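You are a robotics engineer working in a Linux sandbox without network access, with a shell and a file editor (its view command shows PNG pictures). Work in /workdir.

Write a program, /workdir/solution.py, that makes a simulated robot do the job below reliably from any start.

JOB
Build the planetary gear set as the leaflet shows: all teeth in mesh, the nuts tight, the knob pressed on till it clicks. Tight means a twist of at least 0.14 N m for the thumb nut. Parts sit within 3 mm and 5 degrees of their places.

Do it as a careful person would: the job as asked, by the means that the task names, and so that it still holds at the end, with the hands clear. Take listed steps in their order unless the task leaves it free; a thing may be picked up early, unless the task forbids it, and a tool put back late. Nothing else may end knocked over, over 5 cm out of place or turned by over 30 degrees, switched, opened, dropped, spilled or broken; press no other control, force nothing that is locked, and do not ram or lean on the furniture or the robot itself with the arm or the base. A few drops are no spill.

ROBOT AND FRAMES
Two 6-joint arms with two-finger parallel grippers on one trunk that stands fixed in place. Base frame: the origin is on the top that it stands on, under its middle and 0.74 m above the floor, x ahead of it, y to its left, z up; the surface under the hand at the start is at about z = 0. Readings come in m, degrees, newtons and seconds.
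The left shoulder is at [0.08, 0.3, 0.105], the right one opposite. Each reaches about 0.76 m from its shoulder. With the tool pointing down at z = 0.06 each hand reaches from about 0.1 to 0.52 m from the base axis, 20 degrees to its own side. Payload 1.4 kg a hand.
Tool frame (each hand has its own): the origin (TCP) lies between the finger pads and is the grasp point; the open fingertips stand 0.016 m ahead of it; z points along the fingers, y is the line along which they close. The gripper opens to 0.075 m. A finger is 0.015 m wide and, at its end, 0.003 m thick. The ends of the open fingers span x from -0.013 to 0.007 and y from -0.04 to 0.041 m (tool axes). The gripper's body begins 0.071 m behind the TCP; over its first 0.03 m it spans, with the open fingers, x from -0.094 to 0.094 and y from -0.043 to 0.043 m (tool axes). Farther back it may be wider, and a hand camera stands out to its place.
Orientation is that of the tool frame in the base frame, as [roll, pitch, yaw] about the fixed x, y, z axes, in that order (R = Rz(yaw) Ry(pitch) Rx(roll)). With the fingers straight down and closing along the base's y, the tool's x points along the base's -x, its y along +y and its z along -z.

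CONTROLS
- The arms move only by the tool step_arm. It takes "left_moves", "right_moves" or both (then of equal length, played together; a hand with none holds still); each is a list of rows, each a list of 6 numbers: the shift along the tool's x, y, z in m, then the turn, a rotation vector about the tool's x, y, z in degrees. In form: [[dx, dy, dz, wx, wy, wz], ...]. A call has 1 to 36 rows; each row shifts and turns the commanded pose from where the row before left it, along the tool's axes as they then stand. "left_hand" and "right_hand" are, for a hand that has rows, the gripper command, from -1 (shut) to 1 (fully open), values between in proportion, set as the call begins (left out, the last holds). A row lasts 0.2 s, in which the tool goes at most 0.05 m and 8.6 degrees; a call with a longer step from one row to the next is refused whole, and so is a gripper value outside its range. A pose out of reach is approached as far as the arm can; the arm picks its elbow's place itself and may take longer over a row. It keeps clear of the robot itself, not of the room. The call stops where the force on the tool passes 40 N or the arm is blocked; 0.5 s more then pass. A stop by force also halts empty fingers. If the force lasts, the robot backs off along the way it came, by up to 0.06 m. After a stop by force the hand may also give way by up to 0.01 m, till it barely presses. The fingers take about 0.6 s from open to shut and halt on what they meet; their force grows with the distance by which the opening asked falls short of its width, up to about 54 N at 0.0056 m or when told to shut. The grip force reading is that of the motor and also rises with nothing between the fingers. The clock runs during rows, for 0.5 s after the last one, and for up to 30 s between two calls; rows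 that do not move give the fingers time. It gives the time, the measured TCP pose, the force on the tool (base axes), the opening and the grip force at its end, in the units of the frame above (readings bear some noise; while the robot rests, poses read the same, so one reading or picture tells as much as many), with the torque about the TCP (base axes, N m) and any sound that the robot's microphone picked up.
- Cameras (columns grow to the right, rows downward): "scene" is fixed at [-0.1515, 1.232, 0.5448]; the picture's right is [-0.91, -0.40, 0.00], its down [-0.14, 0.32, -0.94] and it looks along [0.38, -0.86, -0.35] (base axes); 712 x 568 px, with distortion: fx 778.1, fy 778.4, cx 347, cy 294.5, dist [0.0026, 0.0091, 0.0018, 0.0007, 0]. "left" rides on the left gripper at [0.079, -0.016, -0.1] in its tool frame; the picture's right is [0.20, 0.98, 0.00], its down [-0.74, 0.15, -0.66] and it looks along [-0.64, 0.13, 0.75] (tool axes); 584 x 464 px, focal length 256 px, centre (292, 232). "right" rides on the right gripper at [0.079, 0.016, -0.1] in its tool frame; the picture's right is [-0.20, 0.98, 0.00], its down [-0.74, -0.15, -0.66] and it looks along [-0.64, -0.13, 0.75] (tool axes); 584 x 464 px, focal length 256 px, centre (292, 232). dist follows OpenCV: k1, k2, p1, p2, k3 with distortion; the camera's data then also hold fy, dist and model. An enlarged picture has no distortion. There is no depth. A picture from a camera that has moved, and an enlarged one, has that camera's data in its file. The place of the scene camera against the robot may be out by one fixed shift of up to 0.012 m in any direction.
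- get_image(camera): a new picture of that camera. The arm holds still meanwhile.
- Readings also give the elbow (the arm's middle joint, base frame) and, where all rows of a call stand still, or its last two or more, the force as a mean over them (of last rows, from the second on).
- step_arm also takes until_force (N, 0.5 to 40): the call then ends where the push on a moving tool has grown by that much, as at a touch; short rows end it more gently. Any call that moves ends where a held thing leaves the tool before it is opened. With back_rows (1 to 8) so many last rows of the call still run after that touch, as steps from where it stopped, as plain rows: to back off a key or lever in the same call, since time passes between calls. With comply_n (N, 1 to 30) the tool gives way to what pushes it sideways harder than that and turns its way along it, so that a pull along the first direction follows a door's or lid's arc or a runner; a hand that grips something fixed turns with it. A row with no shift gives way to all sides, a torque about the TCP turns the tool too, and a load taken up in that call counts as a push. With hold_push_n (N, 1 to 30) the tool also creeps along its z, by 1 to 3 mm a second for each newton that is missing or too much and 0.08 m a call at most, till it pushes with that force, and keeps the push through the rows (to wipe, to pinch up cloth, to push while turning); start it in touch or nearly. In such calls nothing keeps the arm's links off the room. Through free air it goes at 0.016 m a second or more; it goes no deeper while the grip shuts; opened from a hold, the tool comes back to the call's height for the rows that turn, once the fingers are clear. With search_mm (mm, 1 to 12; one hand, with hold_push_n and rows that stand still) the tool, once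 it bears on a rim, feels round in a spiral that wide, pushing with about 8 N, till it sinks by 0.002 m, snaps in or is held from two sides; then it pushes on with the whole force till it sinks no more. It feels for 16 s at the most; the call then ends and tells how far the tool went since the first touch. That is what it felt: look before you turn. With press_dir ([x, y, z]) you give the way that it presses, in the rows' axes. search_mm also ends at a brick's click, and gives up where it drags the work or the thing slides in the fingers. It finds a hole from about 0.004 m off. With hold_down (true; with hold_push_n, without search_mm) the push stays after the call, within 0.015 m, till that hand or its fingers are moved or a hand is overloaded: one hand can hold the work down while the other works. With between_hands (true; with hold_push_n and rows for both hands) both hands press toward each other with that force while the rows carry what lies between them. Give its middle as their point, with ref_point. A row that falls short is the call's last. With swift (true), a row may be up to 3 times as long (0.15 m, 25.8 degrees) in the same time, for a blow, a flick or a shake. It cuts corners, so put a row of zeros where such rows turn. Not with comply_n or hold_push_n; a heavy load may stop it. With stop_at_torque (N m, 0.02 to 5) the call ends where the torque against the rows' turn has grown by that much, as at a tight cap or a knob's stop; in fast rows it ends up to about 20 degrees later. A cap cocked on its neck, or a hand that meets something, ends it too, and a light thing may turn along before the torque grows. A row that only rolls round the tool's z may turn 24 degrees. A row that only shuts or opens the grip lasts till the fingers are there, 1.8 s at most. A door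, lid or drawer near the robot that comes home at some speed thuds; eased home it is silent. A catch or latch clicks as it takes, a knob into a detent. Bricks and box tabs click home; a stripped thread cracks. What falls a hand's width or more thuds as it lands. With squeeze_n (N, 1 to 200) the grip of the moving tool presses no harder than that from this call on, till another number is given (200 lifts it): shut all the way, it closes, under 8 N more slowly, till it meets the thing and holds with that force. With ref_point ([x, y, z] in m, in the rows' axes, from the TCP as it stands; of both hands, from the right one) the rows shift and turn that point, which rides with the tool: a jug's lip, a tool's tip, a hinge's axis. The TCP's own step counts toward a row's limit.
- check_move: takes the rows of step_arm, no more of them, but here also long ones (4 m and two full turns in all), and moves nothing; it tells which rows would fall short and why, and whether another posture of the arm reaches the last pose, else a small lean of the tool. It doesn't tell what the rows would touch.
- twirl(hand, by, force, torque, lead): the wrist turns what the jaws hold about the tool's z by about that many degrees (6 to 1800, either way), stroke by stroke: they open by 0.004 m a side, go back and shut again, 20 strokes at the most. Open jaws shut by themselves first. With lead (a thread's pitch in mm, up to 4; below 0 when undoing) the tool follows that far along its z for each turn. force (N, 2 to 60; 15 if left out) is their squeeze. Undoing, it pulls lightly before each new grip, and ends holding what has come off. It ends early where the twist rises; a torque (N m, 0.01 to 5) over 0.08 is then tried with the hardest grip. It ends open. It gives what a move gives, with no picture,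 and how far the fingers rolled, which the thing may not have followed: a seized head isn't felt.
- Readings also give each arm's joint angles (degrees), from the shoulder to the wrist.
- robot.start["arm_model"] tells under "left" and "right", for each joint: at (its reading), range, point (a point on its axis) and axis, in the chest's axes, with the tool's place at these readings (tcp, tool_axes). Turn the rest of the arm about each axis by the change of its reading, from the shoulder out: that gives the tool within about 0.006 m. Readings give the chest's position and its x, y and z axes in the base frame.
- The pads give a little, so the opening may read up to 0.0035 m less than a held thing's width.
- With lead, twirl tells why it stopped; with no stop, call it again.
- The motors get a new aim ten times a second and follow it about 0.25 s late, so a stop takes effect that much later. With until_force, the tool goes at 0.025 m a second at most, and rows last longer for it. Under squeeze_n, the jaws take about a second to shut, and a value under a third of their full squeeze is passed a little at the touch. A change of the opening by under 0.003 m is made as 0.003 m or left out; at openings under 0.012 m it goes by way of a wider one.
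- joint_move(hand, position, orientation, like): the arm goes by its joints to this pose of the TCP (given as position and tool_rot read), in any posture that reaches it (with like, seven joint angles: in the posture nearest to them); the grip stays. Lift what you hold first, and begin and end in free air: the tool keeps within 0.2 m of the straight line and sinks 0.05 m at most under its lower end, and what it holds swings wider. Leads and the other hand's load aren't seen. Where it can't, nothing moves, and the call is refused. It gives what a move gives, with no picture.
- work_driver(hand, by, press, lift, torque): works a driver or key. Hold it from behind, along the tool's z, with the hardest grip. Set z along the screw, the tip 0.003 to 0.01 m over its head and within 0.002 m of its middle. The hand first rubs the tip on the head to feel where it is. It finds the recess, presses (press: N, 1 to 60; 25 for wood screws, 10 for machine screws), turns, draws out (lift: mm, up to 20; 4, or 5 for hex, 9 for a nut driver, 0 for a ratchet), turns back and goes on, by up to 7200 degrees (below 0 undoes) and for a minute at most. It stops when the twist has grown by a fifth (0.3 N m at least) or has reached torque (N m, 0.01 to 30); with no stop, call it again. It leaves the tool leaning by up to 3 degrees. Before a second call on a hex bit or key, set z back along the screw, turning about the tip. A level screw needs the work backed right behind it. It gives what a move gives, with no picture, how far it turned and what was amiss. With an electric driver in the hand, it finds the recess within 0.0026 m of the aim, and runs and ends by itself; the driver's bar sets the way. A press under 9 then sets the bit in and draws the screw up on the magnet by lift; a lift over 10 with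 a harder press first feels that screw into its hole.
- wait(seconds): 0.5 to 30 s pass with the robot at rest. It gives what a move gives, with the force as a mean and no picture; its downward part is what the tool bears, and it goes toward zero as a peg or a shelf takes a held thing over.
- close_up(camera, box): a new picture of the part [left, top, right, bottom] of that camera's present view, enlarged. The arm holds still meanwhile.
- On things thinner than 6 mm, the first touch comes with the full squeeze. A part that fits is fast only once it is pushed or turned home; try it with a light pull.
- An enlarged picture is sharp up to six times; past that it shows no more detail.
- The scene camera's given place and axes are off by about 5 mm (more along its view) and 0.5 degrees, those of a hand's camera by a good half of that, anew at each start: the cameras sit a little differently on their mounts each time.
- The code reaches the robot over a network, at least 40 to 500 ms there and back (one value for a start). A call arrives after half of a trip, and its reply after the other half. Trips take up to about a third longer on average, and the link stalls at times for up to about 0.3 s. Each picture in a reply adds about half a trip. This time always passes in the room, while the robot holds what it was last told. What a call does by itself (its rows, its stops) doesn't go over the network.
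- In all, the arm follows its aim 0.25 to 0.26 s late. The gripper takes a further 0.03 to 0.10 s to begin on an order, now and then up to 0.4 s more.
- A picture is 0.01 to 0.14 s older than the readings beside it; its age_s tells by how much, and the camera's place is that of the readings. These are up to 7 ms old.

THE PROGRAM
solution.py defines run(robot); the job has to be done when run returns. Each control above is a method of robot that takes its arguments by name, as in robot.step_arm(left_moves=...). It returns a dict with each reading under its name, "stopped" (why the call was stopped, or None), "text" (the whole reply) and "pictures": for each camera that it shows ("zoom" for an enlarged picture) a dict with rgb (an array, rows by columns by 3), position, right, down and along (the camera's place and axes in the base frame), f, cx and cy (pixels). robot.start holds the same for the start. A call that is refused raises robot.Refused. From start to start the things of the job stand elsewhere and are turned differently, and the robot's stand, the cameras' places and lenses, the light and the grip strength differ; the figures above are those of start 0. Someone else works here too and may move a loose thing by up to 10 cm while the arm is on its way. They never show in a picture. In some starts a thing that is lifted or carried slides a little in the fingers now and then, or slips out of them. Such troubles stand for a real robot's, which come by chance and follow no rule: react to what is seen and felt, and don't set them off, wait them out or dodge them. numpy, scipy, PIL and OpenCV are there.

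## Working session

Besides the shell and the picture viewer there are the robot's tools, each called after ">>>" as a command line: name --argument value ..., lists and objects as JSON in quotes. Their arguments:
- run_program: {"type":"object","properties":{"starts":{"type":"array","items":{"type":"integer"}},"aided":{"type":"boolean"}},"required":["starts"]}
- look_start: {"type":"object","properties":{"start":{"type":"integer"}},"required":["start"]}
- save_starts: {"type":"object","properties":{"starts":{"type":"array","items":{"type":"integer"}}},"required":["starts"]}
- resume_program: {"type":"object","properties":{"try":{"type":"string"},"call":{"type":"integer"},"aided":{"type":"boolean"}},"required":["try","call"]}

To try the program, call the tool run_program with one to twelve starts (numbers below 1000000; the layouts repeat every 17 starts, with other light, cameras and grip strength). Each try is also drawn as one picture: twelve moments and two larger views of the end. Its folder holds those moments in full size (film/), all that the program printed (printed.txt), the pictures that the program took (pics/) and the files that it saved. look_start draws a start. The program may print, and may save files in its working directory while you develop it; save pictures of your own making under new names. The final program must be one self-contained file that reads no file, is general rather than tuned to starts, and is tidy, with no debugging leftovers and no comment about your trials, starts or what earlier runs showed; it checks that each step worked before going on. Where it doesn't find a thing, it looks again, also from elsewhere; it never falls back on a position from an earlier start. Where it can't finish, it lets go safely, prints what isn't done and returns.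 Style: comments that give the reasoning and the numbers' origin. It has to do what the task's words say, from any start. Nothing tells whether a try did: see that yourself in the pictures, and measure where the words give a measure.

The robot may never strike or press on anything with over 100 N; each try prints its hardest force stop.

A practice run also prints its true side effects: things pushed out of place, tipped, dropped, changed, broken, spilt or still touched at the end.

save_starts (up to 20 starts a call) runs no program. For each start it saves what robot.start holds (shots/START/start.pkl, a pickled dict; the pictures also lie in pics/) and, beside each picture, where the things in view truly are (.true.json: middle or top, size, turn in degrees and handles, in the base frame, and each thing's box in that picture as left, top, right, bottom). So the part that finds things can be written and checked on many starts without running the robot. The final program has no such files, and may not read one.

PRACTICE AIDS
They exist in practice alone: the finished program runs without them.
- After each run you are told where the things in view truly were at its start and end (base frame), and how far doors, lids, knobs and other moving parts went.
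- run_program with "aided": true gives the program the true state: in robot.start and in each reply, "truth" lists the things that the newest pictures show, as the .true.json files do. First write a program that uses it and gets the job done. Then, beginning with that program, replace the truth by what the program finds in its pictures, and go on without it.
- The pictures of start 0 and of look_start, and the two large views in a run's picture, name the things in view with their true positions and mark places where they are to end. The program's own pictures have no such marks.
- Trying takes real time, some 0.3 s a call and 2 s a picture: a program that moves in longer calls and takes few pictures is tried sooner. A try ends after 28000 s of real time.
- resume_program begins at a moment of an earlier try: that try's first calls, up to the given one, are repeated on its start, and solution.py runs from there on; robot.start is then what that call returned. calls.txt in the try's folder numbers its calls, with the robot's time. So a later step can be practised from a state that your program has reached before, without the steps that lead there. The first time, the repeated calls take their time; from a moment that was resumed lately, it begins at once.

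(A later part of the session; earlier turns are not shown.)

```bash
cd /workdir/dev; cat src/30_shapes.py src/45_blobs.py
```

```text
# ---------------------------------------------------------------- shapes
# Every thing is a few convex solids (for its outline, for what it hides and for collisions)
# and a set of edges (for fitting it to pictures).

FACES = 18  # planes per solid: 16 sides, top and bottom


def lifted(outline, z):
    return np.c_[outline, np.full(len(outline), z)]


def circle(radius, count=16, centre=(0, 0)):
    return centre + polar(radius, np.arange(count) * TAU / count)


def rectangle(x0, x1, y0, y1):
    return np.array([[x0, y0], [x1, y0], [x1, y1], [x0, y1]])


def spun(outline, angle):
    return np.asarray(outline) @ turn(2, angle)[:2, :2].T


def traced(corners, spacing, closed=True):
    """Points along a polyline, each with its direction: rows of six numbers."""
    corners = np.vstack([corners, corners[:1]]) if closed else np.asarray(corners)
    legs = np.diff(corners, axis=0)
    lengths = norm(legs, axis=1)
    ends = np.cumsum(lengths)
    count = max(3, round(ends[-1] / spacing))
    along = (np.arange(count) + 0.5) * ends[-1] / count
    leg = np.searchsorted(ends, along)
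    direction = legs[leg] / lengths[leg, None]
    return np.c_[corners[leg + 1] - direction * (ends[leg] - along)[:, None], direction]


class Solid:
    """The convex body between two matching outlines in space."""

    def __init__(self, bottom, top):
        self.corners = np.vstack([bottom, top])
        planes = np.unique(ConvexHull(self.corners).equations.round(6), axis=0)
        self.planes = np.resize(planes, (FACES, 4))
        spacing = max(0.006, np.ptp(self.corners, axis=0).max() / 12)
        levels = np.linspace(0, 1, 2 + int(norm(top - bottom, axis=1).max() / spacing))
        rims = [bottom + share * (top - bottom) for share in levels]
        self.points = np.vstack([traced(rim, spacing)[:, :3] for rim in rims] + (rims if len(top) == 4 else []))


def prism(outline, z0, z1):
    return Solid(lifted(outline, z0), lifted(outline, z1))


class Body:
    """Solids put in their places: built from pairs of a list of solids and a pose."""

    def __init__(self, *groups):
        placed = [(solid, pose) for solids, pose in groups for solid in solids]
        self.corners = [act(pose, solid.corners) for solid, pose in placed]
        self.points = np.vstack([act(pose, solid.points) for solid, pose in placed])
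        self.planes = np.array([solid.planes @ inv(pose) for solid, pose in placed], np.float32)
        self.low = np.array([corners.min(0) for corners in self.corners])
        self.high = np.array([corners.max(0) for corners in self.corners])
        self.bottom, self.top = self.low[:, 2].min(), self.high[:, 2].max()

    def hides(self, points, eye):
        """Which points lie behind or inside the body. It is shrunk a little, so as not to hide its own edges."""
        normals, levels = self.planes[..., :3], self.planes[..., 3] + 0.0003
        start = normals @ points.T.astype(np.float32) + levels[..., None]
        slope = (normals @ eye.astype(np.float32) + levels)[..., None] - start
        crossing = -start / np.where(slope == 0, 1e-9, slope)
        enter = np.where(slope < 0, crossing, 0).max(1)
        leave = np.where(slope >= 0, crossing, 1).min(1)
        return (enter < leave).any(0)

    def distance(self, points, limit):
        """Least distance of the points from the body (never overrated), up to limit."""
        least = limit
        near = (self.low < points.max(0) + limit).all(1) & (self.high > points.min(0) - limit).all(1)
        for k in np.flatnonzero(near):
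            close = points[((points > self.low[k] - limit) & (points < self.high[k] + limit)).all(1)]
            if len(close):
                least = min(least, (close @ self.planes[k, :, :3].T + self.planes[k, :, 3]).max(1).min())
        return least


class Shape:
    """A kind of thing, standing on z = 0. It looks the same after a turn by period (0: after any turn)."""

    def __init__(self, name, colour, period=0.0):
        self.name, self.colour, self.period = name, colour, period
        self.solids, self.cylinders, self.lines = [], [], np.zeros((0, 6))
        self.screens = []  # what hides its own edges: finer than the solids where it has teeth

    def line(self, outline, z, closed=True):
        spacing = np.clip(np.ptp(outline, axis=0).max() / 14, 0.0012, 0.005)
        self.lines = np.vstack([self.lines, traced(lifted(outline, z), spacing, closed)])
        return self

    def rim(self, radius, z, centre=(0, 0)):
        return self.line(circle(radius, 120, centre), z)

    def block(self, outline, z0, z1):
        self.solids.append(prism(outline, z0, z1))
        self.screens.append(self.solids[-1])
        return self

    def cylinder(self, radius, z0, z1, centre=(0, 0)):
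        self.cylinders.append((np.array(centre), radius, z0, z1))
        return self.block(circle(radius, 16, centre), z0, z1)

    def barrel(self, radius, z0, z1):
        return self.cylinder(radius, z0, z1).rim(radius, z0).rim(radius, z1)

    def lobed(self, radius, depth, z0, z1):
        """A grip with a wavy outline, one wave to a period."""
        angle = np.linspace(0, TAU, 240, endpoint=False)
        outline = polar(radius + depth * np.cos(angle * TAU / self.period), angle)
        for z in (z0, z1):
            self.lines = np.vstack([self.lines, traced(lifted(outline, z), radius / 16)])
        return self.block(circle(radius, 16), z0, z1)

    def teeth(self, radii, halves):
        """One tooth to a period, of these half widths at these radii (root first), 12 mm high with roof-shaped ends."""
        side, low, high = np.c_[radii, halves], 0.0016, 0.0104
        outline = np.vstack([side, side[::-1] * (1, -1)])
        outward = radii[-1] > radii[0]
        for angle in np.arange(0, TAU - 0.01, self.period):
            corners = spun(outline, angle)
            ways = [lifted(corners, high)]
            if outward:
                self.screens.append(prism(corners, low, high))
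                ways += [lifted(corners, low)] + [[(*tip, low), (*tip, high)] for tip in corners[len(side) - 1:len(side) + 1]]
            self.lines = np.vstack([self.lines] + [traced(way, 0.0025, False) for way in ways])
        if outward:
            self.screens.append(prism(circle(radii[0]), 0, 0.012))
            self.solids.append(prism(circle(radii[-1] - 0.001), 0, 0.012))
        return self

    def edges(self, eye):
        """The fixed edges, and the flanks of the cylinders as seen from eye."""
        edges = [self.lines]
        for centre, radius, z0, z1 in self.cylinders:
            sight = eye[:2] - centre
            if norm(sight) > 1.5 * radius:
                for way in (-1, 1):
                    flank = centre + polar(radius, bearing_of(sight) + way * np.arccos(radius / norm(sight)))
                    edges.append(traced([[*flank, z0], [*flank, z1]], max(0.0012, (z1 - z0) / 14), False))
        return np.vstack(edges)

    @property
    def height(self):
        return max(solid.corners[:, 2].max() for solid in self.solids)

    @property
    def radius(self):
        return max(norm(solid.corners[:, :2], axis=1).max() for solid in self.solids)

    @property
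    def waist(self):
        """The height of the middle of its widest part."""
        return max(self.solids, key=lambda solid: norm(solid.corners[:, :2], axis=1).max()).corners[:, 2].mean()

    def lying(self, lean):
        """Its pose where it touches the table at this lean, with its waist over the origin."""
        pose = turn(1, lean) @ shift(0, 0, -self.waist)
        return shift(0, 0, -Body((self.solids, pose)).bottom) @ pose


# The measures of the kit, in metres, were taken from close pictures of its parts.
POST_ANGLES = rad([90, 210, 330])
POSTS = polar(0.036, POST_ANGLES)
POST_TOP, PIN_TOP, DISC_TOP = 0.076, 0.0465, 0.014


def stand_shape():
    shape = Shape("stand", "cream", TAU)
    corner = 0.0675 + polar(0.0105, np.linspace(0, TAU / 4, 4))
    plate = np.vstack([spun(corner, k * TAU / 4) for k in range(4)])
    shape.block(plate, 0, 0.0097).line(plate, 0.002).line(plate, 0.0097)
    shape.block(circle(0.0719), 0.0097, DISC_TOP).rim(0.0719, 0.0097).rim(0.0719, DISC_TOP)
    shape.cylinder(0.00383, 0.024, PIN_TOP).rim(0.00296, PIN_TOP)
    for angle, post in zip(POST_ANGLES, POSTS):
        pad = spun(rectangle(-0.070, -0.0576, -0.0108, 0.0108), angle)
        shape.block(pad, DISC_TOP, 0.022).line(pad, 0.022)
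        shape.cylinder(0.00383, 0.018, POST_TOP - 0.001, post).rim(0.00296, POST_TOP, post)
    return shape


def ring_shape():
    shape = Shape("ring gear", "teal", TAU / 38).rim(0.06775, 0).rim(0.06775, 0.017).rim(0.0602, 0.017)
    for k in range(16):
        ends = (k + np.array([0, 1, 1, 0])) * TAU / 16
        shape.block(polar(np.array([0.06775, 0.06775, 0.0605, 0.0605]), ends), 0, 0.017)
    return shape.teeth((0.0602, 0.0547), (0.0042, 0.00115))


def carrier_shape():
    shape = Shape("carrier", "grey", TAU / 3).block(circle(0.019), 0, 0.008).rim(0.01125, 0.008)
    arm = np.vstack([[0.0155, -0.011], (0.036, 0) + polar(0.011, np.linspace(-TAU / 4, TAU / 4, 13)), [0.0155, 0.011]])
    hub = polar(0.019, rad(np.linspace(42, 78, 6)))
    outline = np.vstack([spun(np.vstack([arm, hub]), angle) for angle in POST_ANGLES])
    for angle, post in zip(POST_ANGLES, POSTS):
        shape.block(spun(arm, angle), 0, 0.008).rim(0.0046, 0.008, post)
    return shape.line(outline, 0).line(outline, 0.008)


STAND, RING, CARRIER = stand_shape(), ring_shape(), carrier_shape()
SHORT = Shape("short spacer", "black").barrel(0.00797, 0.0001, 0.0079).rim(0.00485, 0.008)
BEARING = Shape("bearing", "black").barrel(0.011, 0, 0.007).rim(0.00946, 0.007).rim(0.00582, 0.007).rim(0.00457, 0.007)
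PLANET = (Shape("planet gear", "yellow", TAU / 14).teeth((0.0169, 0.0206, 0.0234), (0.0025, 0.00235, 0.00095))
          .cylinder(0.01443, 0.012, 0.0215).rim(0.01443, 0.012).rim(0.0143, 0.022).rim(0.0085, 0.022).rim(0.0077, 0.021))
SUN = (Shape("sun gear", "red", TAU / 10).teeth((0.0112, 0.0145, 0.0174), (0.0022, 0.0023, 0.0009))
       .cylinder(0.009, 0.012, 0.0297).rim(0.009, 0.0297).cylinder(0.0055, 0.0297, 0.0368).rim(0.0055, 0.0368).rim(0.00435, 0.038))
LONG = Shape("long spacer", "white").barrel(0.00726, 0, 0.026).rim(0.005, 0.026).rim(0.0042, 0.0252)
LONG_TOP = Shape("long spacer", "white").block(circle(0.0075), 0.025, 0.026)
NUT = (Shape("thumb nut", "black", TAU / 18).block(circle(0.008), 0, 0.0028).lobed(0.01257, 0.00038, 0.0028, 0.01365)
       .rim(0.0055, 0.014).rim(0.0046, 0.014))
KNOB = Shape("knob", "red", TAU / 12).cylinder(0.01, 0, 0.0289).rim(0.01, 0).lobed(0.0207, 0.0014, 0.0289, 0.0414)
KIT = {SHORT: 3, BEARING: 3, PLANET: 3, SUN: 1, RING: 1, LONG: 3, CARRIER: 1, NUT: 3, KNOB: 1}
# The leans, in degrees, at which a part can come to rest after a fall.
FALLS = {SHORT: [90], BEARING: [90], PLANET: [90, 128, 180], SUN: [90, 115], LONG: [90], NUT: [90, 180], KNOB: [69, 90, 180]}


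def finger(way):
    """A finger whose pad lies at y = 0: straight on the camera's side, flaring on the other."""
    return Solid(lifted(rectangle(-0.006, 0.0075, 0, way * 0.0025), TIP),
                 lifted(rectangle(-0.055, 0.010, 0, way * 0.021), -0.047))


def jaws_shape(width):
    """The outline of the open fingers' ends, as their camera sees it."""
    shape = Shape("fingers", "black").block(circle(0.001), -0.2, -0.199)
    for way in (-1, 1):
        y = way * width / 2
        for ends in ([(-0.0082, y, 0.013), (-0.0303, y, -0.019)], [(-0.004, y, TIP), (0.0056, y, TIP)],
                     [(0.0076, y + way * 0.00225, 0.014), (0.0087, y + way * 0.0046, -0.004)]):
            shape.lines = np.vstack([shape.lines, traced(ends, 0.0012, False)])
    return shape


FINGERS = {way: [finger(way)] for way in (-1, 1)}
# The fingers' brackets, their rails and the gripper's body.
PALM = [prism(rectangle(-0.08, -0.042, -0.035, 0.035), -0.06, -0.036),
        prism(rectangle(-0.1, 0.01, -0.043, 0.043), -0.075, -0.054),
        prism(rectangle(-0.094, 0.02, -0.043, 0.043), -0.125, -0.07)]
CAMERA = [prism(rectangle(0.02, 0.094, -0.03, 0.03), -0.125, -0.092)]
# One box round each of upper arm, forearm, wrist motor and roll motor, in the frames that links() gives.
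LINKS = [[prism(rectangle(-0.04, 0.04, -0.045, 0.045), 0, 0.3)],
         [prism(rectangle(0, 0.27, -0.04, 0.04), 0.01, 0.1)],
         [prism(rectangle(0.035, 0.112, -0.036, 0.036), -0.04, 0.103)],
         [prism(rectangle(0.03, 0.09, -0.036, 0.036), -0.036, 0.036)]]
# The leaning pole between the arms, the plates that they stand on, and the motor on each plate.
TRUNK = [prism(circle(0.048, 16, (-0.005, 0.005)), 0, 0.04),
         Solid(lifted(circle(0.04, 16, (-0.005, 0.005)), 0.04), lifted(circle(0.03, 16, (-0.25, 0.005)), 0.6))]
TRUNK += [prism(rectangle(0.022, 0.098, foot - 0.102, foot + 0.102), 0, 0.008) for foot in (-0.3, 0.3)]
FOOT = [prism(circle(0.045), 0, 0.14)]
# The leaflet's easel: its foot line runs along y through the origin, and its board leans back toward +x.
LEAFLET_WIDTH = 0.405
LEAFLET = [Solid(lifted(rectangle(0, 0.2, -0.215, 0.215), 0), lifted(rectangle(0.14, 0.2, -0.215, 0.215), 0.28))]


def hand_groups(tool, width):
    return [(FINGERS[way], tool @ shift(0, way * width / 2, 0)) for way in (-1, 1)] + [(PALM, tool)]


# ---------------------------------------------------------------- finding things on the wood
# Colours are logarithms of ratios (red/green, green/blue) and of brightness, taken relative to the
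# wood around: that cancels each camera's cast and exposure, and most shadows.


def log_colours(rgb):
    red, green, blue = np.log(cv2.GaussianBlur(rgb.astype(np.float32), (0, 0), 0.8) + 8).transpose(2, 0, 1)
    return np.dstack([red - green, green - blue, green])


def wood_tint(pictures):
    """The commonest warm colour in these pictures."""
    colours = np.vstack([log_colours(picture.rgb[::6, ::6]).reshape(-1, 3) for picture in pictures])
    warm = colours[(colours[:, 0] + colours[:, 1] > 0.33) & (colours[:, 2] > 4.2)]
    return np.median(warm, 0)


def hull_of(mask):
    corners = cv2.findNonZero(mask.astype(np.uint8))
    return mask if corners is None else cv2.fillConvexPoly(np.zeros(mask.shape, np.uint8), cv2.convexHull(corners), 1) > 0


class Blobs:
    """Splits a picture into bare wood and patches of other colours."""

    def __init__(self, picture, tint):
        self.picture = picture
        colours = log_colours(picture.rgb) - tint.astype(np.float32)
        small = cv2.resize(colours, None, fx=1 / 8, fy=1 / 8, interpolation=cv2.INTER_AREA)
        woody = ((np.abs(small - (0, 0, 0.1)) < (0.09, 0.14, 0.7)).all(2)).astype(np.float32)[..., None]
        spread = np.clip(picture.f / 250, 2, 8)
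        around = cv2.GaussianBlur(small * woody, (0, 0), spread) / (cv2.GaussianBlur(woody, (0, 0), spread)[..., None] + 0.02)
        self.colours = colours - cv2.resize(around, tuple(picture.size))
        red, yellow, light = self.colours.transpose(2, 0, 1)
        self.hues = {"red": red > 0.35, "yellow": (yellow > 0.35) & (red < 0.35), "teal": red < -0.45}
        other = (red + yellow < -0.15) | (light < -0.62) | (red > 0.35) | (yellow > 0.35)
        hand = picture.silhouette(Body(*hand_groups(picture.tool, picture.width)))
        self.clear = cv2.dilate(hand, np.ones((3, 3)), iterations=int(picture.f / 30)) == 0
        self.other = cv2.morphologyEx(other.astype(np.uint8), cv2.MORPH_CLOSE, np.ones((3, 3))) & self.clear
        self.wood = self.clear & (self.other == 0)
        self.border = cv2.erode(self.clear.astype(np.uint8), np.ones((3, 3)), borderValue=0) == 0
        self.pale = red + yellow < -0.08

    def outlines(self, mask):
        """Filled masks of the patches that are no smaller than a spacer and no larger than the stand."""
        for contour in cv2.findContours(mask, cv2.RETR_EXTERNAL, cv2.CHAIN_APPROX_SIMPLE)[0]:
            if len(contour) > 4:
                footprint = self.picture.ground(contour[:, 0])[:, :2].astype(np.float32)
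                if 0.7e-4 < cv2.contourArea(footprint) < 0.045 and norm(footprint - self.picture.arm.base, axis=1).max() < 1:
                    yield cv2.drawContours(np.zeros_like(self.other), [contour], 0, 1, -1) > 0

    def pieces(self, neck):
        """Things that touch make one patch. This gives the pieces that it falls into at necks narrower than neck."""
        contours = cv2.findContours(self.other, cv2.RETR_EXTERNAL, cv2.CHAIN_APPROX_SIMPLE)[0]
        filled = cv2.drawContours(np.zeros_like(self.other), contours, -1, 1, -1)
        ground = self.picture.ground(np.dstack(np.indices(filled.shape)[::-1]))
        radius = self.picture.f * neck / 2 / np.minimum(act(inv(self.picture.camera), ground)[..., 2], 0.9)
        cores = cv2.distanceTransform(filled, cv2.DIST_L2, 5) > radius
        distance, labels = cv2.distanceTransformWithLabels((~cores).astype(np.uint8), cv2.DIST_L2, 5)
        wholes = cv2.connectedComponents(filled)[1]
        pairs = np.unique(np.c_[wholes[cores], labels[cores]], axis=0)
        for whole, label in pairs:
            if np.count_nonzero(pairs[:, 0] == whole) > 1:
                yield from self.outlines(((wholes == whole) & (labels == label) & (distance < 1.5 * radius)).astype(np.uint8))

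    def candidates(self, patch):
        """The kinds that a patch of this colour may be."""
        coloured = (self.other[patch] > 0).sum()
        for hue, mask in self.hues.items():
            if mask[patch].sum() > 0.45 * coloured:
                return [shape for shape in KIT if shape.colour == hue]
        light = np.median(self.colours[patch][:, 2])
        return [STAND, CARRIER, BEARING] + [SHORT, NUT] * bool(light < -0.45) + [LONG] * bool(light > -0.5)

    def match(self, patch, shape):
        """Lays the shape's outline on the patch; gives their overlap (0 to 1) and the shape's pose."""
        picture, best = self.picture, (0, None)
        if shape is CARRIER:
            patch = patch & (self.other > 0)
        if shape is RING:
            patch = hull_of(patch) & self.clear
        rows, columns = np.nonzero(patch)
        level = np.vstack([solid.corners for solid in shape.solids])[:, 2].min() / 2 + shape.height / 2
        middle = picture.ground([columns.mean(), rows.mean()], level)
        for yaw in {STAND: rad(np.arange(0, 90, 10)), CARRIER: rad(np.arange(0, 120, 12))}.get(shape, [0]):
            place = middle[:2]
            for _ in range(4 if shape in (STAND, RING) else 2):
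                outline = picture.silhouette(Body((shape.solids, standing(*place, 0, yaw)))) > 0
                outline = (hull_of(outline) if shape is RING else outline) & self.clear
                moments = cv2.moments(outline.astype(np.uint8), True)
                if not 0.35 < moments["m00"] / len(rows) < 3:
                    return best
                centre = np.array([moments["m10"], moments["m01"]]) / moments["m00"]
                place = place + (middle - picture.ground(centre, level))[:2]
            common = np.count_nonzero(outline & patch)
            best = max(best, (common / (moments["m00"] + len(rows) - common), standing(*place, 0, yaw)), key=lambda match: match[0])
        return best

    def share_in_view(self, shape, pose):
        pixels = self.picture.project(act(pose, np.vstack([solid.points for solid in shape.solids])))
        inside = pixels[self.picture.contains(pixels, 4)].astype(int)
        return self.clear[inside[:, 1], inside[:, 0]].sum() / len(pixels)

    def things(self):
        """Shape, pose and overlap of what the patches most likely are. Only large things may be partly out of view."""
        patches = [(patch, 0.5) for patch in self.outlines(self.other)]
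        for patch, least in patches + [(piece, 0.72) for neck in (0.011, 0.02) for piece in self.pieces(neck)]:
            cut = (patch & self.border).any()
            shapes = [shape for shape in self.candidates(patch) if not cut or shape in (STAND, RING)]
            matches = [(*self.match(patch, shape), shape) for shape in shapes]
            if LONG in shapes:  # its flank mirrors the wood: it may show as only a little paler, or not at all
                near = cv2.dilate(patch.astype(np.uint8), np.ones((3, 3)), iterations=int(np.sqrt(patch.sum()) / 2)) > 0
                matches.append((*self.match(patch | self.pale & near, LONG), LONG))
                if np.percentile(self.colours[patch][:, 2], 60) > 0:
                    matches.append((*self.match(patch, LONG_TOP), LONG))
            overlap, pose, shape = max(matches, key=lambda match: match[0], default=(0, None, None))
            if overlap > max(least, 0.7 * cut) and self.share_in_view(shape, pose) > 0.45:
                yield shape, pose, overlap


def identify(blobs, thing):
    return None
```

```bash
cd /workdir/dev; cat src/40_vision.py src/50_bench.py
```

```text
# ---------------------------------------------------------------- pictures and edge fitting

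# Brightness, red against green, and yellow against blue: an edge may show in any of them.
CHANNELS = np.array([[0.3, 0.5, 0.2], [0.7, -0.7, 0], [0.35, 0.35, -0.7]], np.float32).T


class Picture:
    """A hand camera's picture. Its place follows from the joint readings, so it improves with the calibration."""

    def __init__(self, arm, shot):
        self.arm, self.rgb, self.width = arm, shot["rgb"], arm.width
        self.f, self.centre = shot["f"], np.array([shot["cx"], shot["cy"]]) - 0.5
        self.size = np.array(self.rgb.shape[1::-1])
        q = inverse(arm.side, camera_frame(shot) @ inv(arm.given_mount))
        self.q = arm.q if q is None else q

    @property
    def tool(self):
        return self.arm.pose_at(self.q)

    @property
    def camera(self):
        return self.tool @ self.arm.mount

    def pixels(self, seen):
        """Pixels of points in the camera's frame."""
        return self.f * seen[..., :2] / np.maximum(seen[..., 2:], 1e-3) + self.centre

    def project(self, points):
        return self.pixels(act(inv(self.camera), points))

    def ground(self, pixels, z=0.0):
        """Where the rays of these pixels meet the level z."""
        camera, pixels = self.camera, np.asarray(pixels, float)
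        rays = np.concatenate([(pixels - self.centre) / self.f, np.ones_like(pixels[..., :1])], -1) @ camera[:3, :3].T
        return camera[:3, 3] + rays * (z - camera[2, 3]) / np.minimum(rays[..., 2:], -1e-3)

    def contains(self, pixels, border=2):
        return ((pixels > border) & (pixels < self.size - 1 - border)).all(-1)

    def silhouette(self, body):
        mask, view = np.zeros(self.rgb.shape[:2], np.uint8), inv(self.camera)
        for corners in body.corners:
            pixels = np.clip(self.pixels(act(view, corners)), -4000, 4000)
            cv2.fillConvexPoly(mask, cv2.convexHull(np.round(pixels * 16).astype(np.int32)), 1, shift=4)
        return mask


def photograph(arm, points):
    """The hand camera's view, enlarged round these points (by 6 at most, past which it gains no detail).

    A picture is older than its readings, so it is taken again if the arm had not come to rest.
    """
    whole = Picture(arm, arm.robot.start["pictures"][arm.name])
    for _ in range(4):
        pixels = np.clip(whole.pixels(act(inv(arm.camera), points)), 0, whole.size)
        half = whole.size / 2 * np.clip((np.ptp(pixels, axis=0) / whole.size).max(), 1 / 6, 0.99)
        middle = np.clip((pixels.min(0) + pixels.max(0)) / 2, half, whole.size - half)
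        box = np.r_[middle - half, middle + half].astype(int).tolist()
        picture = Picture(arm, arm.robot.close_up(camera=arm.name, box=box)["pictures"]["zoom"])
        drift, arm.q = norm((picture.tool - arm.pose)[:3, 3]), picture.q
        if drift < 0.002:
            break
    return picture


def overview(arm):
    """The upper half of the hand camera's view, which the fingers leave free, at twice the size."""
    tiles = [arm.robot.close_up(camera=arm.name, box=[x, 0, x + 292, 232])["pictures"]["zoom"] for x in (0, 292)]
    return Picture(arm, {**tiles[0], "rgb": np.hstack([tile["rgb"] for tile in tiles])})


def surroundings(shape, pose, margin):
    """Points that a picture has to hold in order to show the shape with this margin."""
    outline = circle(shape.radius + margin)
    return act(pose, np.vstack([lifted(outline, 0), lifted(outline, shape.height)]))


def sample(image, pixels):
    return cv2.remap(image, pixels.astype(np.float32), None, cv2.INTER_LINEAR, borderMode=cv2.BORDER_REPLICATE)


def edge_candidates(image, pixels, normals, reach):
    """Offsets and strengths of the three strongest edges along each normal."""
    offsets = np.arange(-reach - 2, reach + 3.0)
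    track = pixels[:, None] + offsets[:, None] * normals[:, None]
    sideways = (normals[:, ::-1] * [1, -1])[:, None]
    profile = sum(sample(image, track + k * sideways) for k in (-1.2, 0, 1.2)) / 3
    slope = norm(profile[:, 2:] - profile[:, :-2], axis=2) / 2
    before, here, after = slope[:, :-2], slope[:, 1:-1], slope[:, 2:]
    strength = np.where((here >= before) & (here > after), here, 0)
    place = offsets[2:-2] + 0.5 * (before - after) / np.minimum(before - 2 * here + after, -1e-6)
    best = np.argsort(-strength, 1)[:, :3]
    strength = np.take_along_axis(strength, best, 1)
    return np.where(strength > 0, np.take_along_axis(place, best, 1), 99), strength


def best_shift(image, pixels, normals, reach):
    """The shift in the picture that lays the model's edges on the most edges of like direction."""
    stride = max(1, reach // 14)
    smooth = cv2.GaussianBlur(image, (0, 0), 0.6 * stride)
    gx, gy = cv2.Sobel(smooth, -1, 1, 0), cv2.Sobel(smooth, -1, 0, 1)
    weight = 1 / ((gx * gx + gy * gy).sum(2) + (40 / stride) ** 2)
    direction = np.dstack([(gx * gx - gy * gy).sum(2) * weight, 2 * (gx * gy).sum(2) * weight])
    steps = np.arange(-reach, reach + 1, stride)
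    shifts = np.stack(np.meshgrid(steps, steps), -1).reshape(-1, 2)
    found = cv2.remap(direction, (pixels[:, None] + shifts).astype(np.float32), None, cv2.INTER_NEAREST)
    wanted = np.c_[normals[:, 0] ** 2 - normals[:, 1] ** 2, 2 * normals[:, 0] * normals[:, 1]]
    return shifts[(found * wanted[:, None]).sum(2).mean(0).argmax()]


class Fit:
    """Moves a shape from a guessed pose until its edges lie on those of a picture.

    doubt gives the guess's standard deviations along and about its own axes; search and reach (metres)
    bound the first sideways search and the edge search; cover holds whatever may hide the shape.
    quality is the share of the visible edge points that found an edge, count their number.
    """

    def __init__(self, picture, shape, guess, doubt, cover=(), search=0.0, reach=0.002):
        self.picture, self.shape = picture, shape
        self.cover = [] if cover is None else list(cover) + hand_groups(picture.tool, picture.width)
        self.seen = first = inv(picture.camera) @ guess
        self.quality = self.count = 0
        image = cv2.GaussianBlur(picture.rgb.astype(np.float32), (0, 0), 0.8) @ CHANNELS
        scale = picture.f / max(first[2, 3], 0.05)
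        if search:
            points, pixels, normals = self.visible_edges()
            if len(points) < 12:
                return
            self.seen = shift(*best_shift(image, pixels, normals, int(search * scale)) / scale, 0) @ first
        prior = np.diag(1 / np.square(doubt))
        for span in np.geomspace(np.clip(reach * scale, 4, 24), 3, 3).round().astype(int):
            points, pixels, normals = self.visible_edges()
            if len(points) < 12:
                return
            offsets, strength = edge_candidates(image, pixels, normals, span)
            trust = strength ** 2.5 / (strength ** 2 + 25) / 4
            for spread in np.geomspace(span / 2, max(span / 6, 0.8), 5):
                seen = act(self.seen, points)
                misses = offsets - ((picture.pixels(seen) - pixels) * normals).sum(1)[:, None]
                weights = trust * np.exp(-0.5 * (misses / spread) ** 2)
                weights /= weights.sum(1, keepdims=True) + 0.1
                push = picture.f / seen[:, 2:] * np.c_[normals, -(normals * seen[:, :2]).sum(1) / seen[:, 2]]
                push = push @ self.seen[:3, :3]
                slopes = np.c_[push, np.cross(points, push)] / (2 * spread)
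                self.information = (slopes.T * weights.sum(1)) @ slopes
                pull = slopes.T @ (weights * misses).sum(1) / (2 * spread) - prior @ to_vector(inv(first) @ self.seen)
                self.seen = self.seen @ to_pose(np.linalg.solve(self.information + prior, pull))
        self.points, self.support = points, weights.sum(1)
        self.quality, self.count = np.mean(self.support > 0.5), len(points)

    @property
    def pose(self):
        return self.picture.camera @ self.seen

    def visible_edges(self):
        """The edge points in view: in the shape's frame, as pixels, and their normals in the picture."""
        picture, pose = self.picture, self.pose
        edges = self.shape.edges(inv(self.seen)[:3, 3])
        edges = edges[picture.contains(picture.pixels(act(self.seen, edges[:, :3])))]
        body = Body((self.shape.screens, pose), *self.cover)
        edges = edges[~body.hides(act(pose, edges[:, :3]), picture.camera[:3, 3])]
        pixels = picture.pixels(act(self.seen, edges[:, :3]))
        along = picture.pixels(act(self.seen, edges[:, :3] + 1e-4 * edges[:, 3:])) - pixels
        return edges[:, :3], pixels, along[:, ::-1] * [1, -1] / (norm(along, axis=1)[:, None] + 1e-12)


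PRESENT = 0.45  # a part that is there fits with a quality of 0.55 to 1, one that isn't with 0.35 at most


def outline_ring(picture, guess, doubt):
    """The ring's rough pose, from how far the largest teal patch extends in each direction."""
    teal = (log_colours(picture.rgb)[..., 0] < -0.3).astype(np.uint8)
    patches = cv2.findContours(cv2.morphologyEx(teal, cv2.MORPH_OPEN, np.ones((3, 3))), cv2.RETR_EXTERNAL, cv2.CHAIN_APPROX_SIMPLE)[0]
    if not patches:
        return guess
    pixels, ways = max(patches, key=cv2.contourArea)[:, 0], circle(1, 36)
    ways = ways[picture.contains(pixels[(pixels @ ways.T).argmax(0)], 3)]
    rims = np.vstack([lifted(circle(RING.radius, 90), z) for z in (0, RING.height)])

    def misses(x):
        extent = (picture.project(act(guess @ to_pose(x), rims)) @ ways.T).max(0)
        return np.r_[(extent - (pixels @ ways.T).max(0)) / 3, x / doubt]

    return guess @ to_pose(least_squares(misses, np.zeros(6), x_scale=doubt, loss="soft_l1").x)


def fit_any_turn(picture, shape, guess, doubt, cover=(), search=0.0):
    """The best fit from first guesses whose teeth or lobes stand 3 mm apart."""
    count = int(np.clip(np.ceil(shape.period * shape.radius / 0.003), 1, 12))
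    starts = [(guess, search)]
    if shape is RING:  # a slight lean puts its rim so far off that the edges would be mixed up
        starts.append((outline_ring(picture, guess, doubt), 0.0))
    fits = [Fit(picture, shape, pose @ turn(2, wrap(k / count, 1) * shape.period), doubt, cover, first)
            for pose, first in starts for k in range(count)]
    return max(fits, key=lambda fit: fit.quality)


def leeway(shape, place, lean):
    """The doubt about a part's pose: of its place, of its lean, and of its turn if that shows."""
    return [place] * 3 + [lean + 0.3 * shape.radius] * 2 + [0.2 if shape.period else 1e-4]


# ---------------------------------------------------------------- what stands where, and free paths


class Thing:
    def __init__(self, shape, pose):
        self.shape, self.pose = shape, pose
        self.votes = {}  # evidence for each kind that it may be
        self.misses = 0  # how often a close look did not bear it out

    @property
    def place(self):
        return self.pose[:2, 3]

    @property
    def weight(self):
        return sum(self.votes.values())

    @property
    def fallen(self):
        return lean_of(self.pose) > rad(45)

    def add(self, shape, pose, weight):
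        share = weight / (self.weight + weight)
        self.votes[shape] = self.votes.get(shape, 0) + weight
        self.shape = max(self.votes, key=self.votes.get)
        self.pose = standing(*self.place + share * (pose[:2, 3] - self.place), 0, yaw_of(pose if share > 0.5 else self.pose))


class TableMap:
    """The table from above in cells of 5 mm: how often each was seen, as bare wood, and as printed paper."""

    CELL, CORNER, SIZE = 0.005, np.array([-0.2, -1.0]), (260, 400)

    def __init__(self):
        cells = np.moveaxis(np.indices(self.SIZE), 0, -1)
        self.points = np.dstack([self.CORNER + cells * self.CELL, np.zeros(self.SIZE)])
        self.layers = np.zeros(self.SIZE + (3,), np.float32)

    def add(self, blobs):
        picture, light = blobs.picture, blobs.colours[..., 2]
        strokes = cv2.medianBlur(light, 5) - cv2.blur(light, (9, 9)) < -0.12
        paper = (blobs.other > 0) & (light > -0.7) & (blobs.colours[..., :2].sum(2) > -0.6)
        printed = paper & (cv2.blur((strokes & ~blobs.wood).astype(np.float32), (41, 41)) > 0.03)
        layers = np.dstack([blobs.clear, blobs.wood, printed]).astype(np.float32)
        layers = cv2.remap(layers, picture.project(self.points).astype(np.float32), None, cv2.INTER_NEAREST)
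        # Errors of the camera's tilt grow with the square of the range, so near views count for more.
        self.layers += layers / (norm(self.points - picture.camera[:3, 3], axis=2)[..., None] / 0.5) ** 4

    def shares(self, places):
        """Shares of wood and of print at these places; none where the table was never seen."""
        cells = ((places - self.CORNER) / self.CELL)[..., ::-1].astype(np.float32)
        layers = cv2.remap(self.layers, cells.reshape(-1, cells.shape[-2], 2), None, cv2.INTER_LINEAR)
        return (layers[..., 1:] / (layers[..., :1] + 1e-3)).reshape(places.shape)

    def leaflet(self, stand):
        """The leaflet's foot line: print behind it, wood before it and beside it. It faces the stand."""
        across = np.linspace(-0.48, 0.48, 13) * LEAFLET_WIDTH
        face = np.array([(x, y) for x in (0.004, 0.015, 0.04, 0.09) for y in across])
        front = np.array([(x, y) for x in (-0.006, -0.015, -0.03) for y in across])
        sides = np.array([(x, way * y * LEAFLET_WIDTH) for x in (0.005, 0.02) for y in (0.52, 0.55, 0.6) for way in (-1, 1)])

        def score(places, yaw):
            wood, printed = np.moveaxis(self.shares(places[:, None] + spun(np.vstack([face, front, sides]), yaw)), 2, 0)
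            behind, before, beside = np.split(wood, np.cumsum([len(face), len(front)]), axis=1)
            return printed[:, :len(face)].mean(1) - behind.mean(1) + before.mean(1) + beside.mean(1)

        best = -np.inf, None, None
        for yaw in rad(np.arange(-90, 91, 4)):
            places = stand + spun(grid(0.3, 0.012) + (0.4, 0), yaw)
            scores = score(places, yaw)
            best = max(best, (scores.max(), places[scores.argmax()], yaw), key=lambda found: found[0])
        for yaw in best[2] + rad(np.arange(-4, 4.1, 1)):
            places = best[1] + grid(0.018, 0.003)
            scores = score(places, yaw)
            best = max(best, (scores.max(), places[scores.argmax()], yaw), key=lambda found: found[0])
        return standing(*best[1], 0, best[2]) if best[0] > 1.6 else None


class Room:
    """Measures how clear one arm, with its fingers at this width and this load, is of the given obstacles.

    The robot's own guard keeps its links and hands apart, but knows nothing of the load.
    """

    UPPER = Body((LINKS[0], np.eye(4)))

    def __init__(self, arm, things, robot, width, load=None):
        self.arm, self.obstacles, self.robot = arm, Body(*things, *robot), Body(*robot)
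        groups = hand_groups(np.eye(4), width) + [(CAMERA, np.eye(4))]
        carried = [(load.shape.solids, load.pose)] if load else []
        self.hand, self.ends, self.bulk = Body(*groups, *carried), Body(*groups[:2], *carried).points, Body(*groups[2:]).points
        self.foot = Body((FOOT, shift(*arm.base, 0)))

    def posed(self, q):
        """The upper arm's frame, the tool's frame, and points all over the arm from its elbow on."""
        frames = links(self.arm.side, q + self.arm.offset)
        tool = frames[-1] @ self.arm.skew
        points = [act(tool, self.hand.points)] + [act(pose, link[0].points) for pose, link in zip(frames[1:], LINKS[1:])]
        return frames[0], tool, np.vstack(points)

    def gap(self, q, limit=0.03):
        """Least distance, up to limit: from any obstacle, of the hand's body from the table, of its ends from its own arm."""
        upper, tool, points = self.posed(q)
        gap = min(limit, act(tool, self.bulk)[:, 2].min())
        for body, near in ((self.foot, act(tool, self.ends)), (self.UPPER, act(inv(upper) @ tool, self.ends)),
                           (self.obstacles, points), (self.hand, act(inv(tool), self.obstacles.points))):
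            gap = body.distance(near, gap) if gap > -0.004 else gap
        return gap

    def allows(self, path):
        """Whether the guard would let the arm follow these joint angles. It is asked only near the robot itself."""
        for a, b in zip(path, path[1:]):
            for upper, tool, points in (self.posed(q) for q in np.linspace(a, b, 4)):
                bulk = act(tool, self.bulk)
                if min(self.foot.distance(bulk, 0.05), self.UPPER.distance(act(inv(upper), bulk), 0.03) + 0.02,
                       self.robot.distance(points, 0.05)) < 0.04:
                    return self.arm.permits(path)
        return True

    def height(self, q):
        return act(self.arm.pose_at(q), self.hand.points)[:, 2].min()

    def route(self, goal):
        """Joint-space legs to the goal that keep clear of everything and stay above the loose parts."""
        start = self.arm.q
        gap = min(0.025, self.gap(start), self.gap(goal)) - 0.003
        height = min(0.08, self.height(start), self.height(goal)) - 0.004

        def detours(q):
            raised = [q - rad([0, lift, 0, 0, 0, 0]) for lift in (8, 16)]
            return [[]] + [[via] for via in raised + [tucked(q)]] + [[raised[0], tucked(q)]]

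        known = {}

        def clear(a, b):
            key = a.tobytes(), b.tobytes()
            if key not in known:
                count = 2 + int(np.abs((b - a) * (0.5, 0.5, 0.4, 0.25, 0.2, 0.15)).sum() / 0.015)
                shares = sorted(np.arange(1, count + 1) / count, key=lambda share: abs(share - 0.5))
                known[key] = all(self.height(q) > height and self.gap(q, gap + 0.001) > gap for q in a + np.outer(shares, b - a))
            return known[key]

        paths = [[start] + out + back[::-1] + [goal] for out in detours(start) for back in detours(goal)]
        doubtful = None
        for path in sorted(paths, key=lambda path: np.abs(np.diff(path, axis=0)).sum()):
            if all(clear(a, b) for a, b in zip(path, path[1:])):
                if self.allows(path):
                    return path[1:]
                doubtful = doubtful or path[1:]
        return doubtful


def tucked(q):
    """The arm drawn in over its own foot, the hand 0.25 m up: above the parts and short of the leaflet."""
    return np.r_[q[0], rad([-30, 102, 80, 90]), q[5]]


PARKED = tucked(rad([-90, 0, 0, 0, 0, 0]))
```

```bash
cd /workdir/dev; cat src/55_calib.py src/60_world.py
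```

```text
# ---------------------------------------------------------------- calibration
# The hands lie some degrees from where they are read. Constant errors of the joint readings and a small
# skew of the hand explain that to about 0.8 mm and 0.25 degrees; views of the stand reveal them.

LOOSE = (0.02, 0.02, 0.04, 0.06, 0.06, 0.15)  # doubt about a pose seen with an uncalibrated arm


def calibrate(arms, fits):
    """Sets the arms' errors so that all these fits of the stand agree, and gives the stand's pose."""
    first = standing(*fits[0].pose[:2, 3], 0, yaw_of(fits[0].pose))
    floor = np.diag(np.square([0.0008] * 3 + [0.004] * 3))
    weights = [np.linalg.cholesky(np.linalg.inv(4 * np.linalg.inv(fit.information + np.eye(6)) + floor)).T for fit in fits]
    doubt = np.tile([0.035] * 6 + [0.002] * 3 + [0.007] * 3, len(arms))

    def misses(x):
        for arm, errors in zip(arms, x[3:].reshape(-1, 12)):
            arm.offset, arm.skew = errors[:6], to_pose(errors[6:])
        view = inv(first @ standing(x[0], x[1], 0, x[2]))
        return np.concatenate([weight @ to_vector(view @ fit.pose) for weight, fit in zip(weights, fits)] + [x[3:] / doubt])

    start = np.concatenate([np.zeros(3)] + [np.r_[arm.offset, to_vector(arm.skew)] for arm in arms])
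    x = least_squares(misses, start, x_scale=0.01, loss="soft_l1", f_scale=2, max_nfev=15).x
    misses(x)
    return first @ standing(x[0], x[1], 0, x[2])


def fit_stand_anyhow(picture, pose, cover=()):
    """The square plate leaves four ways for the posts to stand: all are fitted, the best first."""
    fits = [Fit(picture, STAND, pose @ turn(2, k * TAU / 4), LOOSE, cover, reach=0.02) for k in range(4)]
    fits = [Fit(picture, STAND, fit.pose, LOOSE, cover, reach=0.005) for fit in fits]
    return sorted(fits, key=lambda fit: -fit.quality)


def measure_mount(arm):
    """Finds the open fingertips in their own camera, which sits some millimetres off its given place."""
    shape, doubt = jaws_shape(arm.width), [0.003] * 3 + [0.001] * 3
    given = inv(arm.given_mount)
    picture = photograph(arm, act(arm.camera @ given, shape.lines[:, :3] * (1.5, 1.25, 1.5)))
    fit = Fit(picture, shape, picture.camera @ given, doubt, None, search=0.009, reach=0.004)
    fit = Fit(picture, shape, fit.pose, doubt, None)
    if fit.quality > arm.mount_quality:
        # The camera stays where the calibration has it; it is the tool that moves.
        arm.skew, arm.mount, arm.mount_quality = arm.skew @ arm.mount @ fit.seen, inv(fit.seen), fit.quality


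def viewpoints(room, target, chance, count):
    """Random joint angles, well clear of everything, from which the target shows above the fingertips."""
    arm, sight, found = room.arm, np.array([0, -0.45, 1]) / np.hypot(0.45, 1), []
    for _ in range(4000):
        rotation = hand_pose((0, 0, 0), chance.uniform(0, TAU), chance.uniform(-0.3, 0.8)) @ turn(0, chance.uniform(-0.5, 0.5))
        distance = chance.uniform(0.2, 0.3 + 0.4 * norm(target[:2] - arm.base))
        pose = frame(position=target - act(rotation @ arm.mount, distance * sight)) @ rotation
        q = arm.joints(pose, rad(8)) if pose[2, 3] > 0.13 and len(found) < count else None
        if q is not None and room.gap(q, 0.04) >= 0.04:
            found.append((q, distance))
    return found


def telling_views(room, stand, chance, count):
    """Joint angles for views of the stand, each picked for what it adds to the knowledge of the arm's errors."""
    arm, views = room.arm, []
    for q, distance in viewpoints(room, stand[:3, 3] + 0.03 * UP, chance, 120):
        seen = inv(stand) @ arm.pose_at(q)
        nudged = [arm.pose_at(q + 1e-4 * unit) for unit in np.eye(6)]
        nudged += [arm.pose_at(q) @ to_pose(1e-4 * unit) for unit in np.eye(6)]
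        nudged += [standing(*1e-4 * unit) @ arm.pose_at(q) for unit in np.eye(4)[[0, 1, 3]]]
        slopes = np.array([to_vector(inv(stand) @ other @ inv(seen)) for other in nudged]).T / 1e-4
        views.append((q, slopes / np.array([0.0008] * 3 + [0.004] * 3)[:, None] * min(1, 0.27 / distance)))
    known, picked = np.diag(1 / np.square([0.035] * 6 + [0.002] * 3 + [0.007] * 3 + [0.1] * 3)), []
    while views and len(picked) < count:
        q, slopes = views.pop(int(np.argmax([np.linalg.slogdet(known + slopes.T @ slopes)[1] for _, slopes in views])))
        known += slopes.T @ slopes
        picked.append(q)
    return sorted(picked, key=lambda q: q[5])


# ---------------------------------------------------------------- the bench as a whole


class Bench:
    """What is known of the bench, and the arms' ways across it."""

    def __init__(self, robot):
        self.arms = [Arm(robot, name) for name in ("left", "right")]  # after the survey, the builder comes first
        self.stand = self.leaflet = None
        self.loose = []  # things on the table
        self.built = []  # things on the stand, with poses in the stand's frame
        self.table, self.tints = TableMap(), {}
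        self.stale = False  # whether things were taken since the table was mapped
        self.chance = np.random.default_rng(0)

    @property
    def builder(self):
        return self.arms[0]

    def other(self, arm):
        return self.arms[arm is self.arms[0]]

    def work(self):
        """The stand and what is on it."""
        return [(STAND.solids, self.stand)] + [(thing.shape.solids, self.stand @ thing.pose) for thing in self.built]

    def cover(self, arm):
        """Whatever may hide a part of the work from this arm's camera."""
        return self.work() + ([(arm.load.shape.solids, arm.pose @ arm.load.pose)] if arm.load else [])

    def around(self, without=None):
        """The loose things, but for faint sightings and those that are only a piece of something much surer."""
        def piece(thing):
            return any(whole.weight > 4 * thing.weight and norm(whole.place - thing.place) < whole.shape.radius + 0.005
                       for whole in self.loose)
        return [thing for thing in self.loose if thing is not without and thing.weight > 0.03 and not piece(thing)]

    def spare(self, shape):
        """The likeliest things of this kind, as many as the kit has left."""
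        things = sorted([thing for thing in self.around() if thing.shape is shape], key=lambda thing: (thing.misses, -thing.weight))
        return things[:KIT[shape] - sum(thing.shape is shape for thing in self.built)]

    def weed(self):
        """Forgets weak sightings that the kit has no part for, such as gleams on the wood; tells whether there were any."""
        surplus = [thing for thing in self.around() if thing.weight < 2 and thing not in self.spare(thing.shape)]
        for thing in surplus:
            thing.votes = {}
        return bool(surplus)

    def room(self, arm, width, load=None, without=None):
        other = self.other(arm)
        things = self.work() + [(LEAFLET, self.leaflet)] * (self.leaflet is not None)
        things += [(thing.shape.solids, thing.pose) for thing in self.around(without)]
        robot = [(TRUNK, np.eye(4)), (FOOT, shift(*other.base, 0))] + list(zip(LINKS, links(other.side, PARKED + other.offset)))
        return Room(arm, things, robot + hand_groups(other.pose_at(PARKED), other.width), width, load)

    def travel(self, arm, q, opening=None):
        """Moves an arm through free air. Only one arm is out at a time."""
        if q is not PARKED:
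            self.park(self.other(arm))
        path = None if q is None else self.room(arm, max(arm.width, opening or 0), arm.load).route(q)
        if path is None:
            raise Trouble("the %s arm has no free way" % arm.name)
        arm.follow(path, rest=2, opening=opening)
        if (np.abs(to_vector(inv(arm.pose_at(q)) @ arm.pose)) > [0.03] * 3 + [rad(8)] * 3).any():
            raise Trouble("the %s arm fell short" % arm.name)

    def reach(self, arm, pose, opening=None):
        self.travel(arm, arm.joints(pose, 0), opening)

    def park(self, arm):
        if np.abs(arm.q - PARKED).max() > rad(8):
            self.travel(arm, PARKED)

    def sweep(self, arm):
        """Pictures of the arm's side of the table, from high over its foot, looking left and then right of it."""
        pictures = []
        for each in self.arms:
            self.park(each)
        for roll, azimuths in ((-100, range(-90, 52, 20)), (80, range(90, -72, -20))):
            for azimuth in azimuths:
                arm.follow([tucked(rad([azimuth, 0, 0, 0, 0, roll]))], rest=1)
                pictures.append(overview(arm))
        arm.follow([PARKED])
        self.tints[arm.name] = wood_tint(pictures)
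        return pictures

    def blobs(self, picture):
        return Blobs(picture, self.tints[picture.arm.name])

    def notice(self, pictures):
        """Adds these pictures to the map of the table, and what they show to the loose things."""
        sightings = []
        for picture in pictures:
            blobs, eye = self.blobs(picture), picture.camera[:3, 3]
            self.table.add(blobs)
            for shape, pose, overlap in blobs.things():
                # A sighting counts for more the better it matches, the nearer the camera and the nearer the stand.
                offset = act(inv(self.stand), pose[:3, 3])
                weight = overlap ** 4 * min(1, (0.45 / norm(pose[:3, 3] - eye)) ** 4) * np.exp(-(norm(offset) / 0.65) ** 6)
                if shape is not STAND and np.abs(offset).max() > 0.08 and norm(pose[:2, 3] - picture.arm.base) < 0.9:
                    sightings.append((shape, pose, weight))
        for shape, pose, weight in sorted(sightings, key=lambda sighting: -sighting[2]):
            gaps = [norm(thing.place - pose[:2, 3]) / (0.012 + 0.7 * min(shape.radius, thing.shape.radius)) for thing in self.loose]
            if min(gaps, default=2) > 1:
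                self.loose.append(Thing(shape, pose))
                gaps.append(0)
            self.loose[np.argmin(gaps)].add(shape, pose, weight + 1e-9)
        LOG('things', [(t.shape.name[:5], (t.place * 1e3).round().astype(int).tolist(), round(float(t.weight), 2)) for t in self.around()])

    def chart(self, pictures):
        self.table, self.loose = TableMap(), []
        self.notice(pictures)
        self.leaflet = self.table.leaflet(self.stand[:2, 3])

    def look_at(self, arm, place):
        """A wide picture of a place from one of its nearer and steeper viewpoints, another one each time."""
        views = viewpoints(self.room(arm, arm.width, arm.load), np.r_[place, 0], self.chance, 12)
        if not views:
            raise Trouble("the %s arm can't look there" % arm.name)
        self.travel(arm, min(views, key=lambda view: abs(view[1] - 0.33) - 0.2 * (arm.pose_at(view[0]) @ arm.mount)[2, 3] / view[1])[0])
        picture = overview(arm)
        LOG('look', picture=picture)
        return picture

    def look_round(self, place, count=2):
        arm = min(self.arms, key=lambda arm: norm(arm.base - place) + 0.15 * (arm is not self.builder))
        self.notice([self.look_at(arm, place) for _ in range(count)])

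    def search(self, round_number):
        """Looks for things again: by sweeps as at first, and in every other round from close by, all round the stand."""
        if round_number % 2 == 0:
            self.notice([picture for arm in self.arms for picture in self.sweep(arm)])
            return
        places = self.stand[:2, 3] + np.vstack([circle(0.17, 6), circle(0.4, 10)])
        for place in places[self.table.shares(places[:, None] + circle(0.06, 8))[..., 0].max(1) > 0.5]:
            with contextlib.suppress(Trouble):
                self.look_round(place, 1)

    def survey(self):
        """Finds everything, and with the stand as a gauge, the errors of both arms."""
        for arm in self.arms:
            measure_mount(arm)
            arm.follow([tucked(arm.q * (1, 0, 0, 0, 0, 0)), PARKED])
        pictures, fits = [], []
        while not fits:
            if len(pictures) > 70:
                raise Trouble("the stand is not to be seen")
            pictures += [picture for arm in self.arms for picture in self.sweep(arm)]
            fits = [fit_stand_anyhow(picture, pose)[0] for picture in pictures
                    for shape, pose, _ in self.blobs(picture).things() if shape is STAND]
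            fits = sorted([fit for fit in fits if fit.quality > 0.75], key=lambda fit: -fit.quality * fit.count)
        fits = [fit for fit in fits if (np.abs(to_vector(inv(fits[0].pose) @ fit.pose)) < [0.15] * 3 + [0.4] * 3).all()]
        self.stand = calibrate(self.arms, fits)
        self.arms.sort(key=lambda arm: norm(arm.base - self.stand[:2, 3]))
        self.chart(pictures)
        for arm in self.arms:
            for q in telling_views(self.room(arm, FULL_OPENING), self.stand, self.chance, 8):
                with contextlib.suppress(Trouble):
                    self.travel(arm, q)
                if arm.mount_quality < 0.9:
                    measure_mount(arm)
                known = sum(fit.picture.arm is arm for fit in fits) > 1
                picture = photograph(arm, surroundings(STAND, self.stand, 0.01 if known else 0.06))
                fit = Fit(picture, STAND, self.stand, LOOSE, search=0.02 if known else 0.06, reach=0.01)
                fit = Fit(picture, STAND, fit.pose, LOOSE, reach=0.003)
                LOG('view', arm.name, fit=fit)
                if fit.quality > 0.7:
                    fits.append(fit)
                    self.stand = calibrate(self.arms, fits)
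            self.park(arm)
        self.chart(pictures)

    def view_stand(self, arm):
        """The stand's pose as this arm sees it from where it is: its remaining errors cancel near here."""
        for search in (0.004, 0.01):
            picture = photograph(arm, surroundings(STAND, self.stand, -0.02))
            fit = Fit(picture, STAND, self.stand, (0.003, 0.003, 0.002, 0.004, 0.004, 0.02), self.cover(arm)[1:], search)
            LOG('stand', to_vector(inv(self.stand) @ fit.pose) * 1e3, fit=fit)
            if fit.quality > 0.5:
                self.stand = standing(*fit.pose[:2, 3], 0, yaw_of(fit.pose))
                return fit.pose
        raise Astray("the stand is not where it was")

    def find_stand(self):
        """Finds the stand again, with what is on it, within 0.1 m of where it was."""
        for _ in range(3):
            picture, fits = self.look_at(self.builder, self.stand[:2, 3]), []
            for offset in np.vstack([(0, 0), circle(0.07, 6)]):
                pose = shift(*offset, 0) @ self.stand
                for search, reach in ((0.045, 0.012), (0, 0.005), (0, 0.002)):
                    cover = [(thing.shape.solids, pose @ thing.pose) for thing in self.built]
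                    fit = Fit(picture, STAND, pose, (0.02, 0.02, 0.003, 0.006, 0.006, 0.15), cover, search, reach)
                    pose = standing(*fit.pose[:2, 3], 0, yaw_of(fit.pose))
                fits.append((fit.quality * (fit.count > 80), pose, fit))
            quality, pose, fit = max(fits, key=lambda found: found[0])
            LOG('found stand', to_vector(inv(self.stand) @ pose) * 1e3, fit=fit)
            if quality > 0.6:
                self.stand = pose
                return
        raise Trouble("the stand is not to be seen")
```

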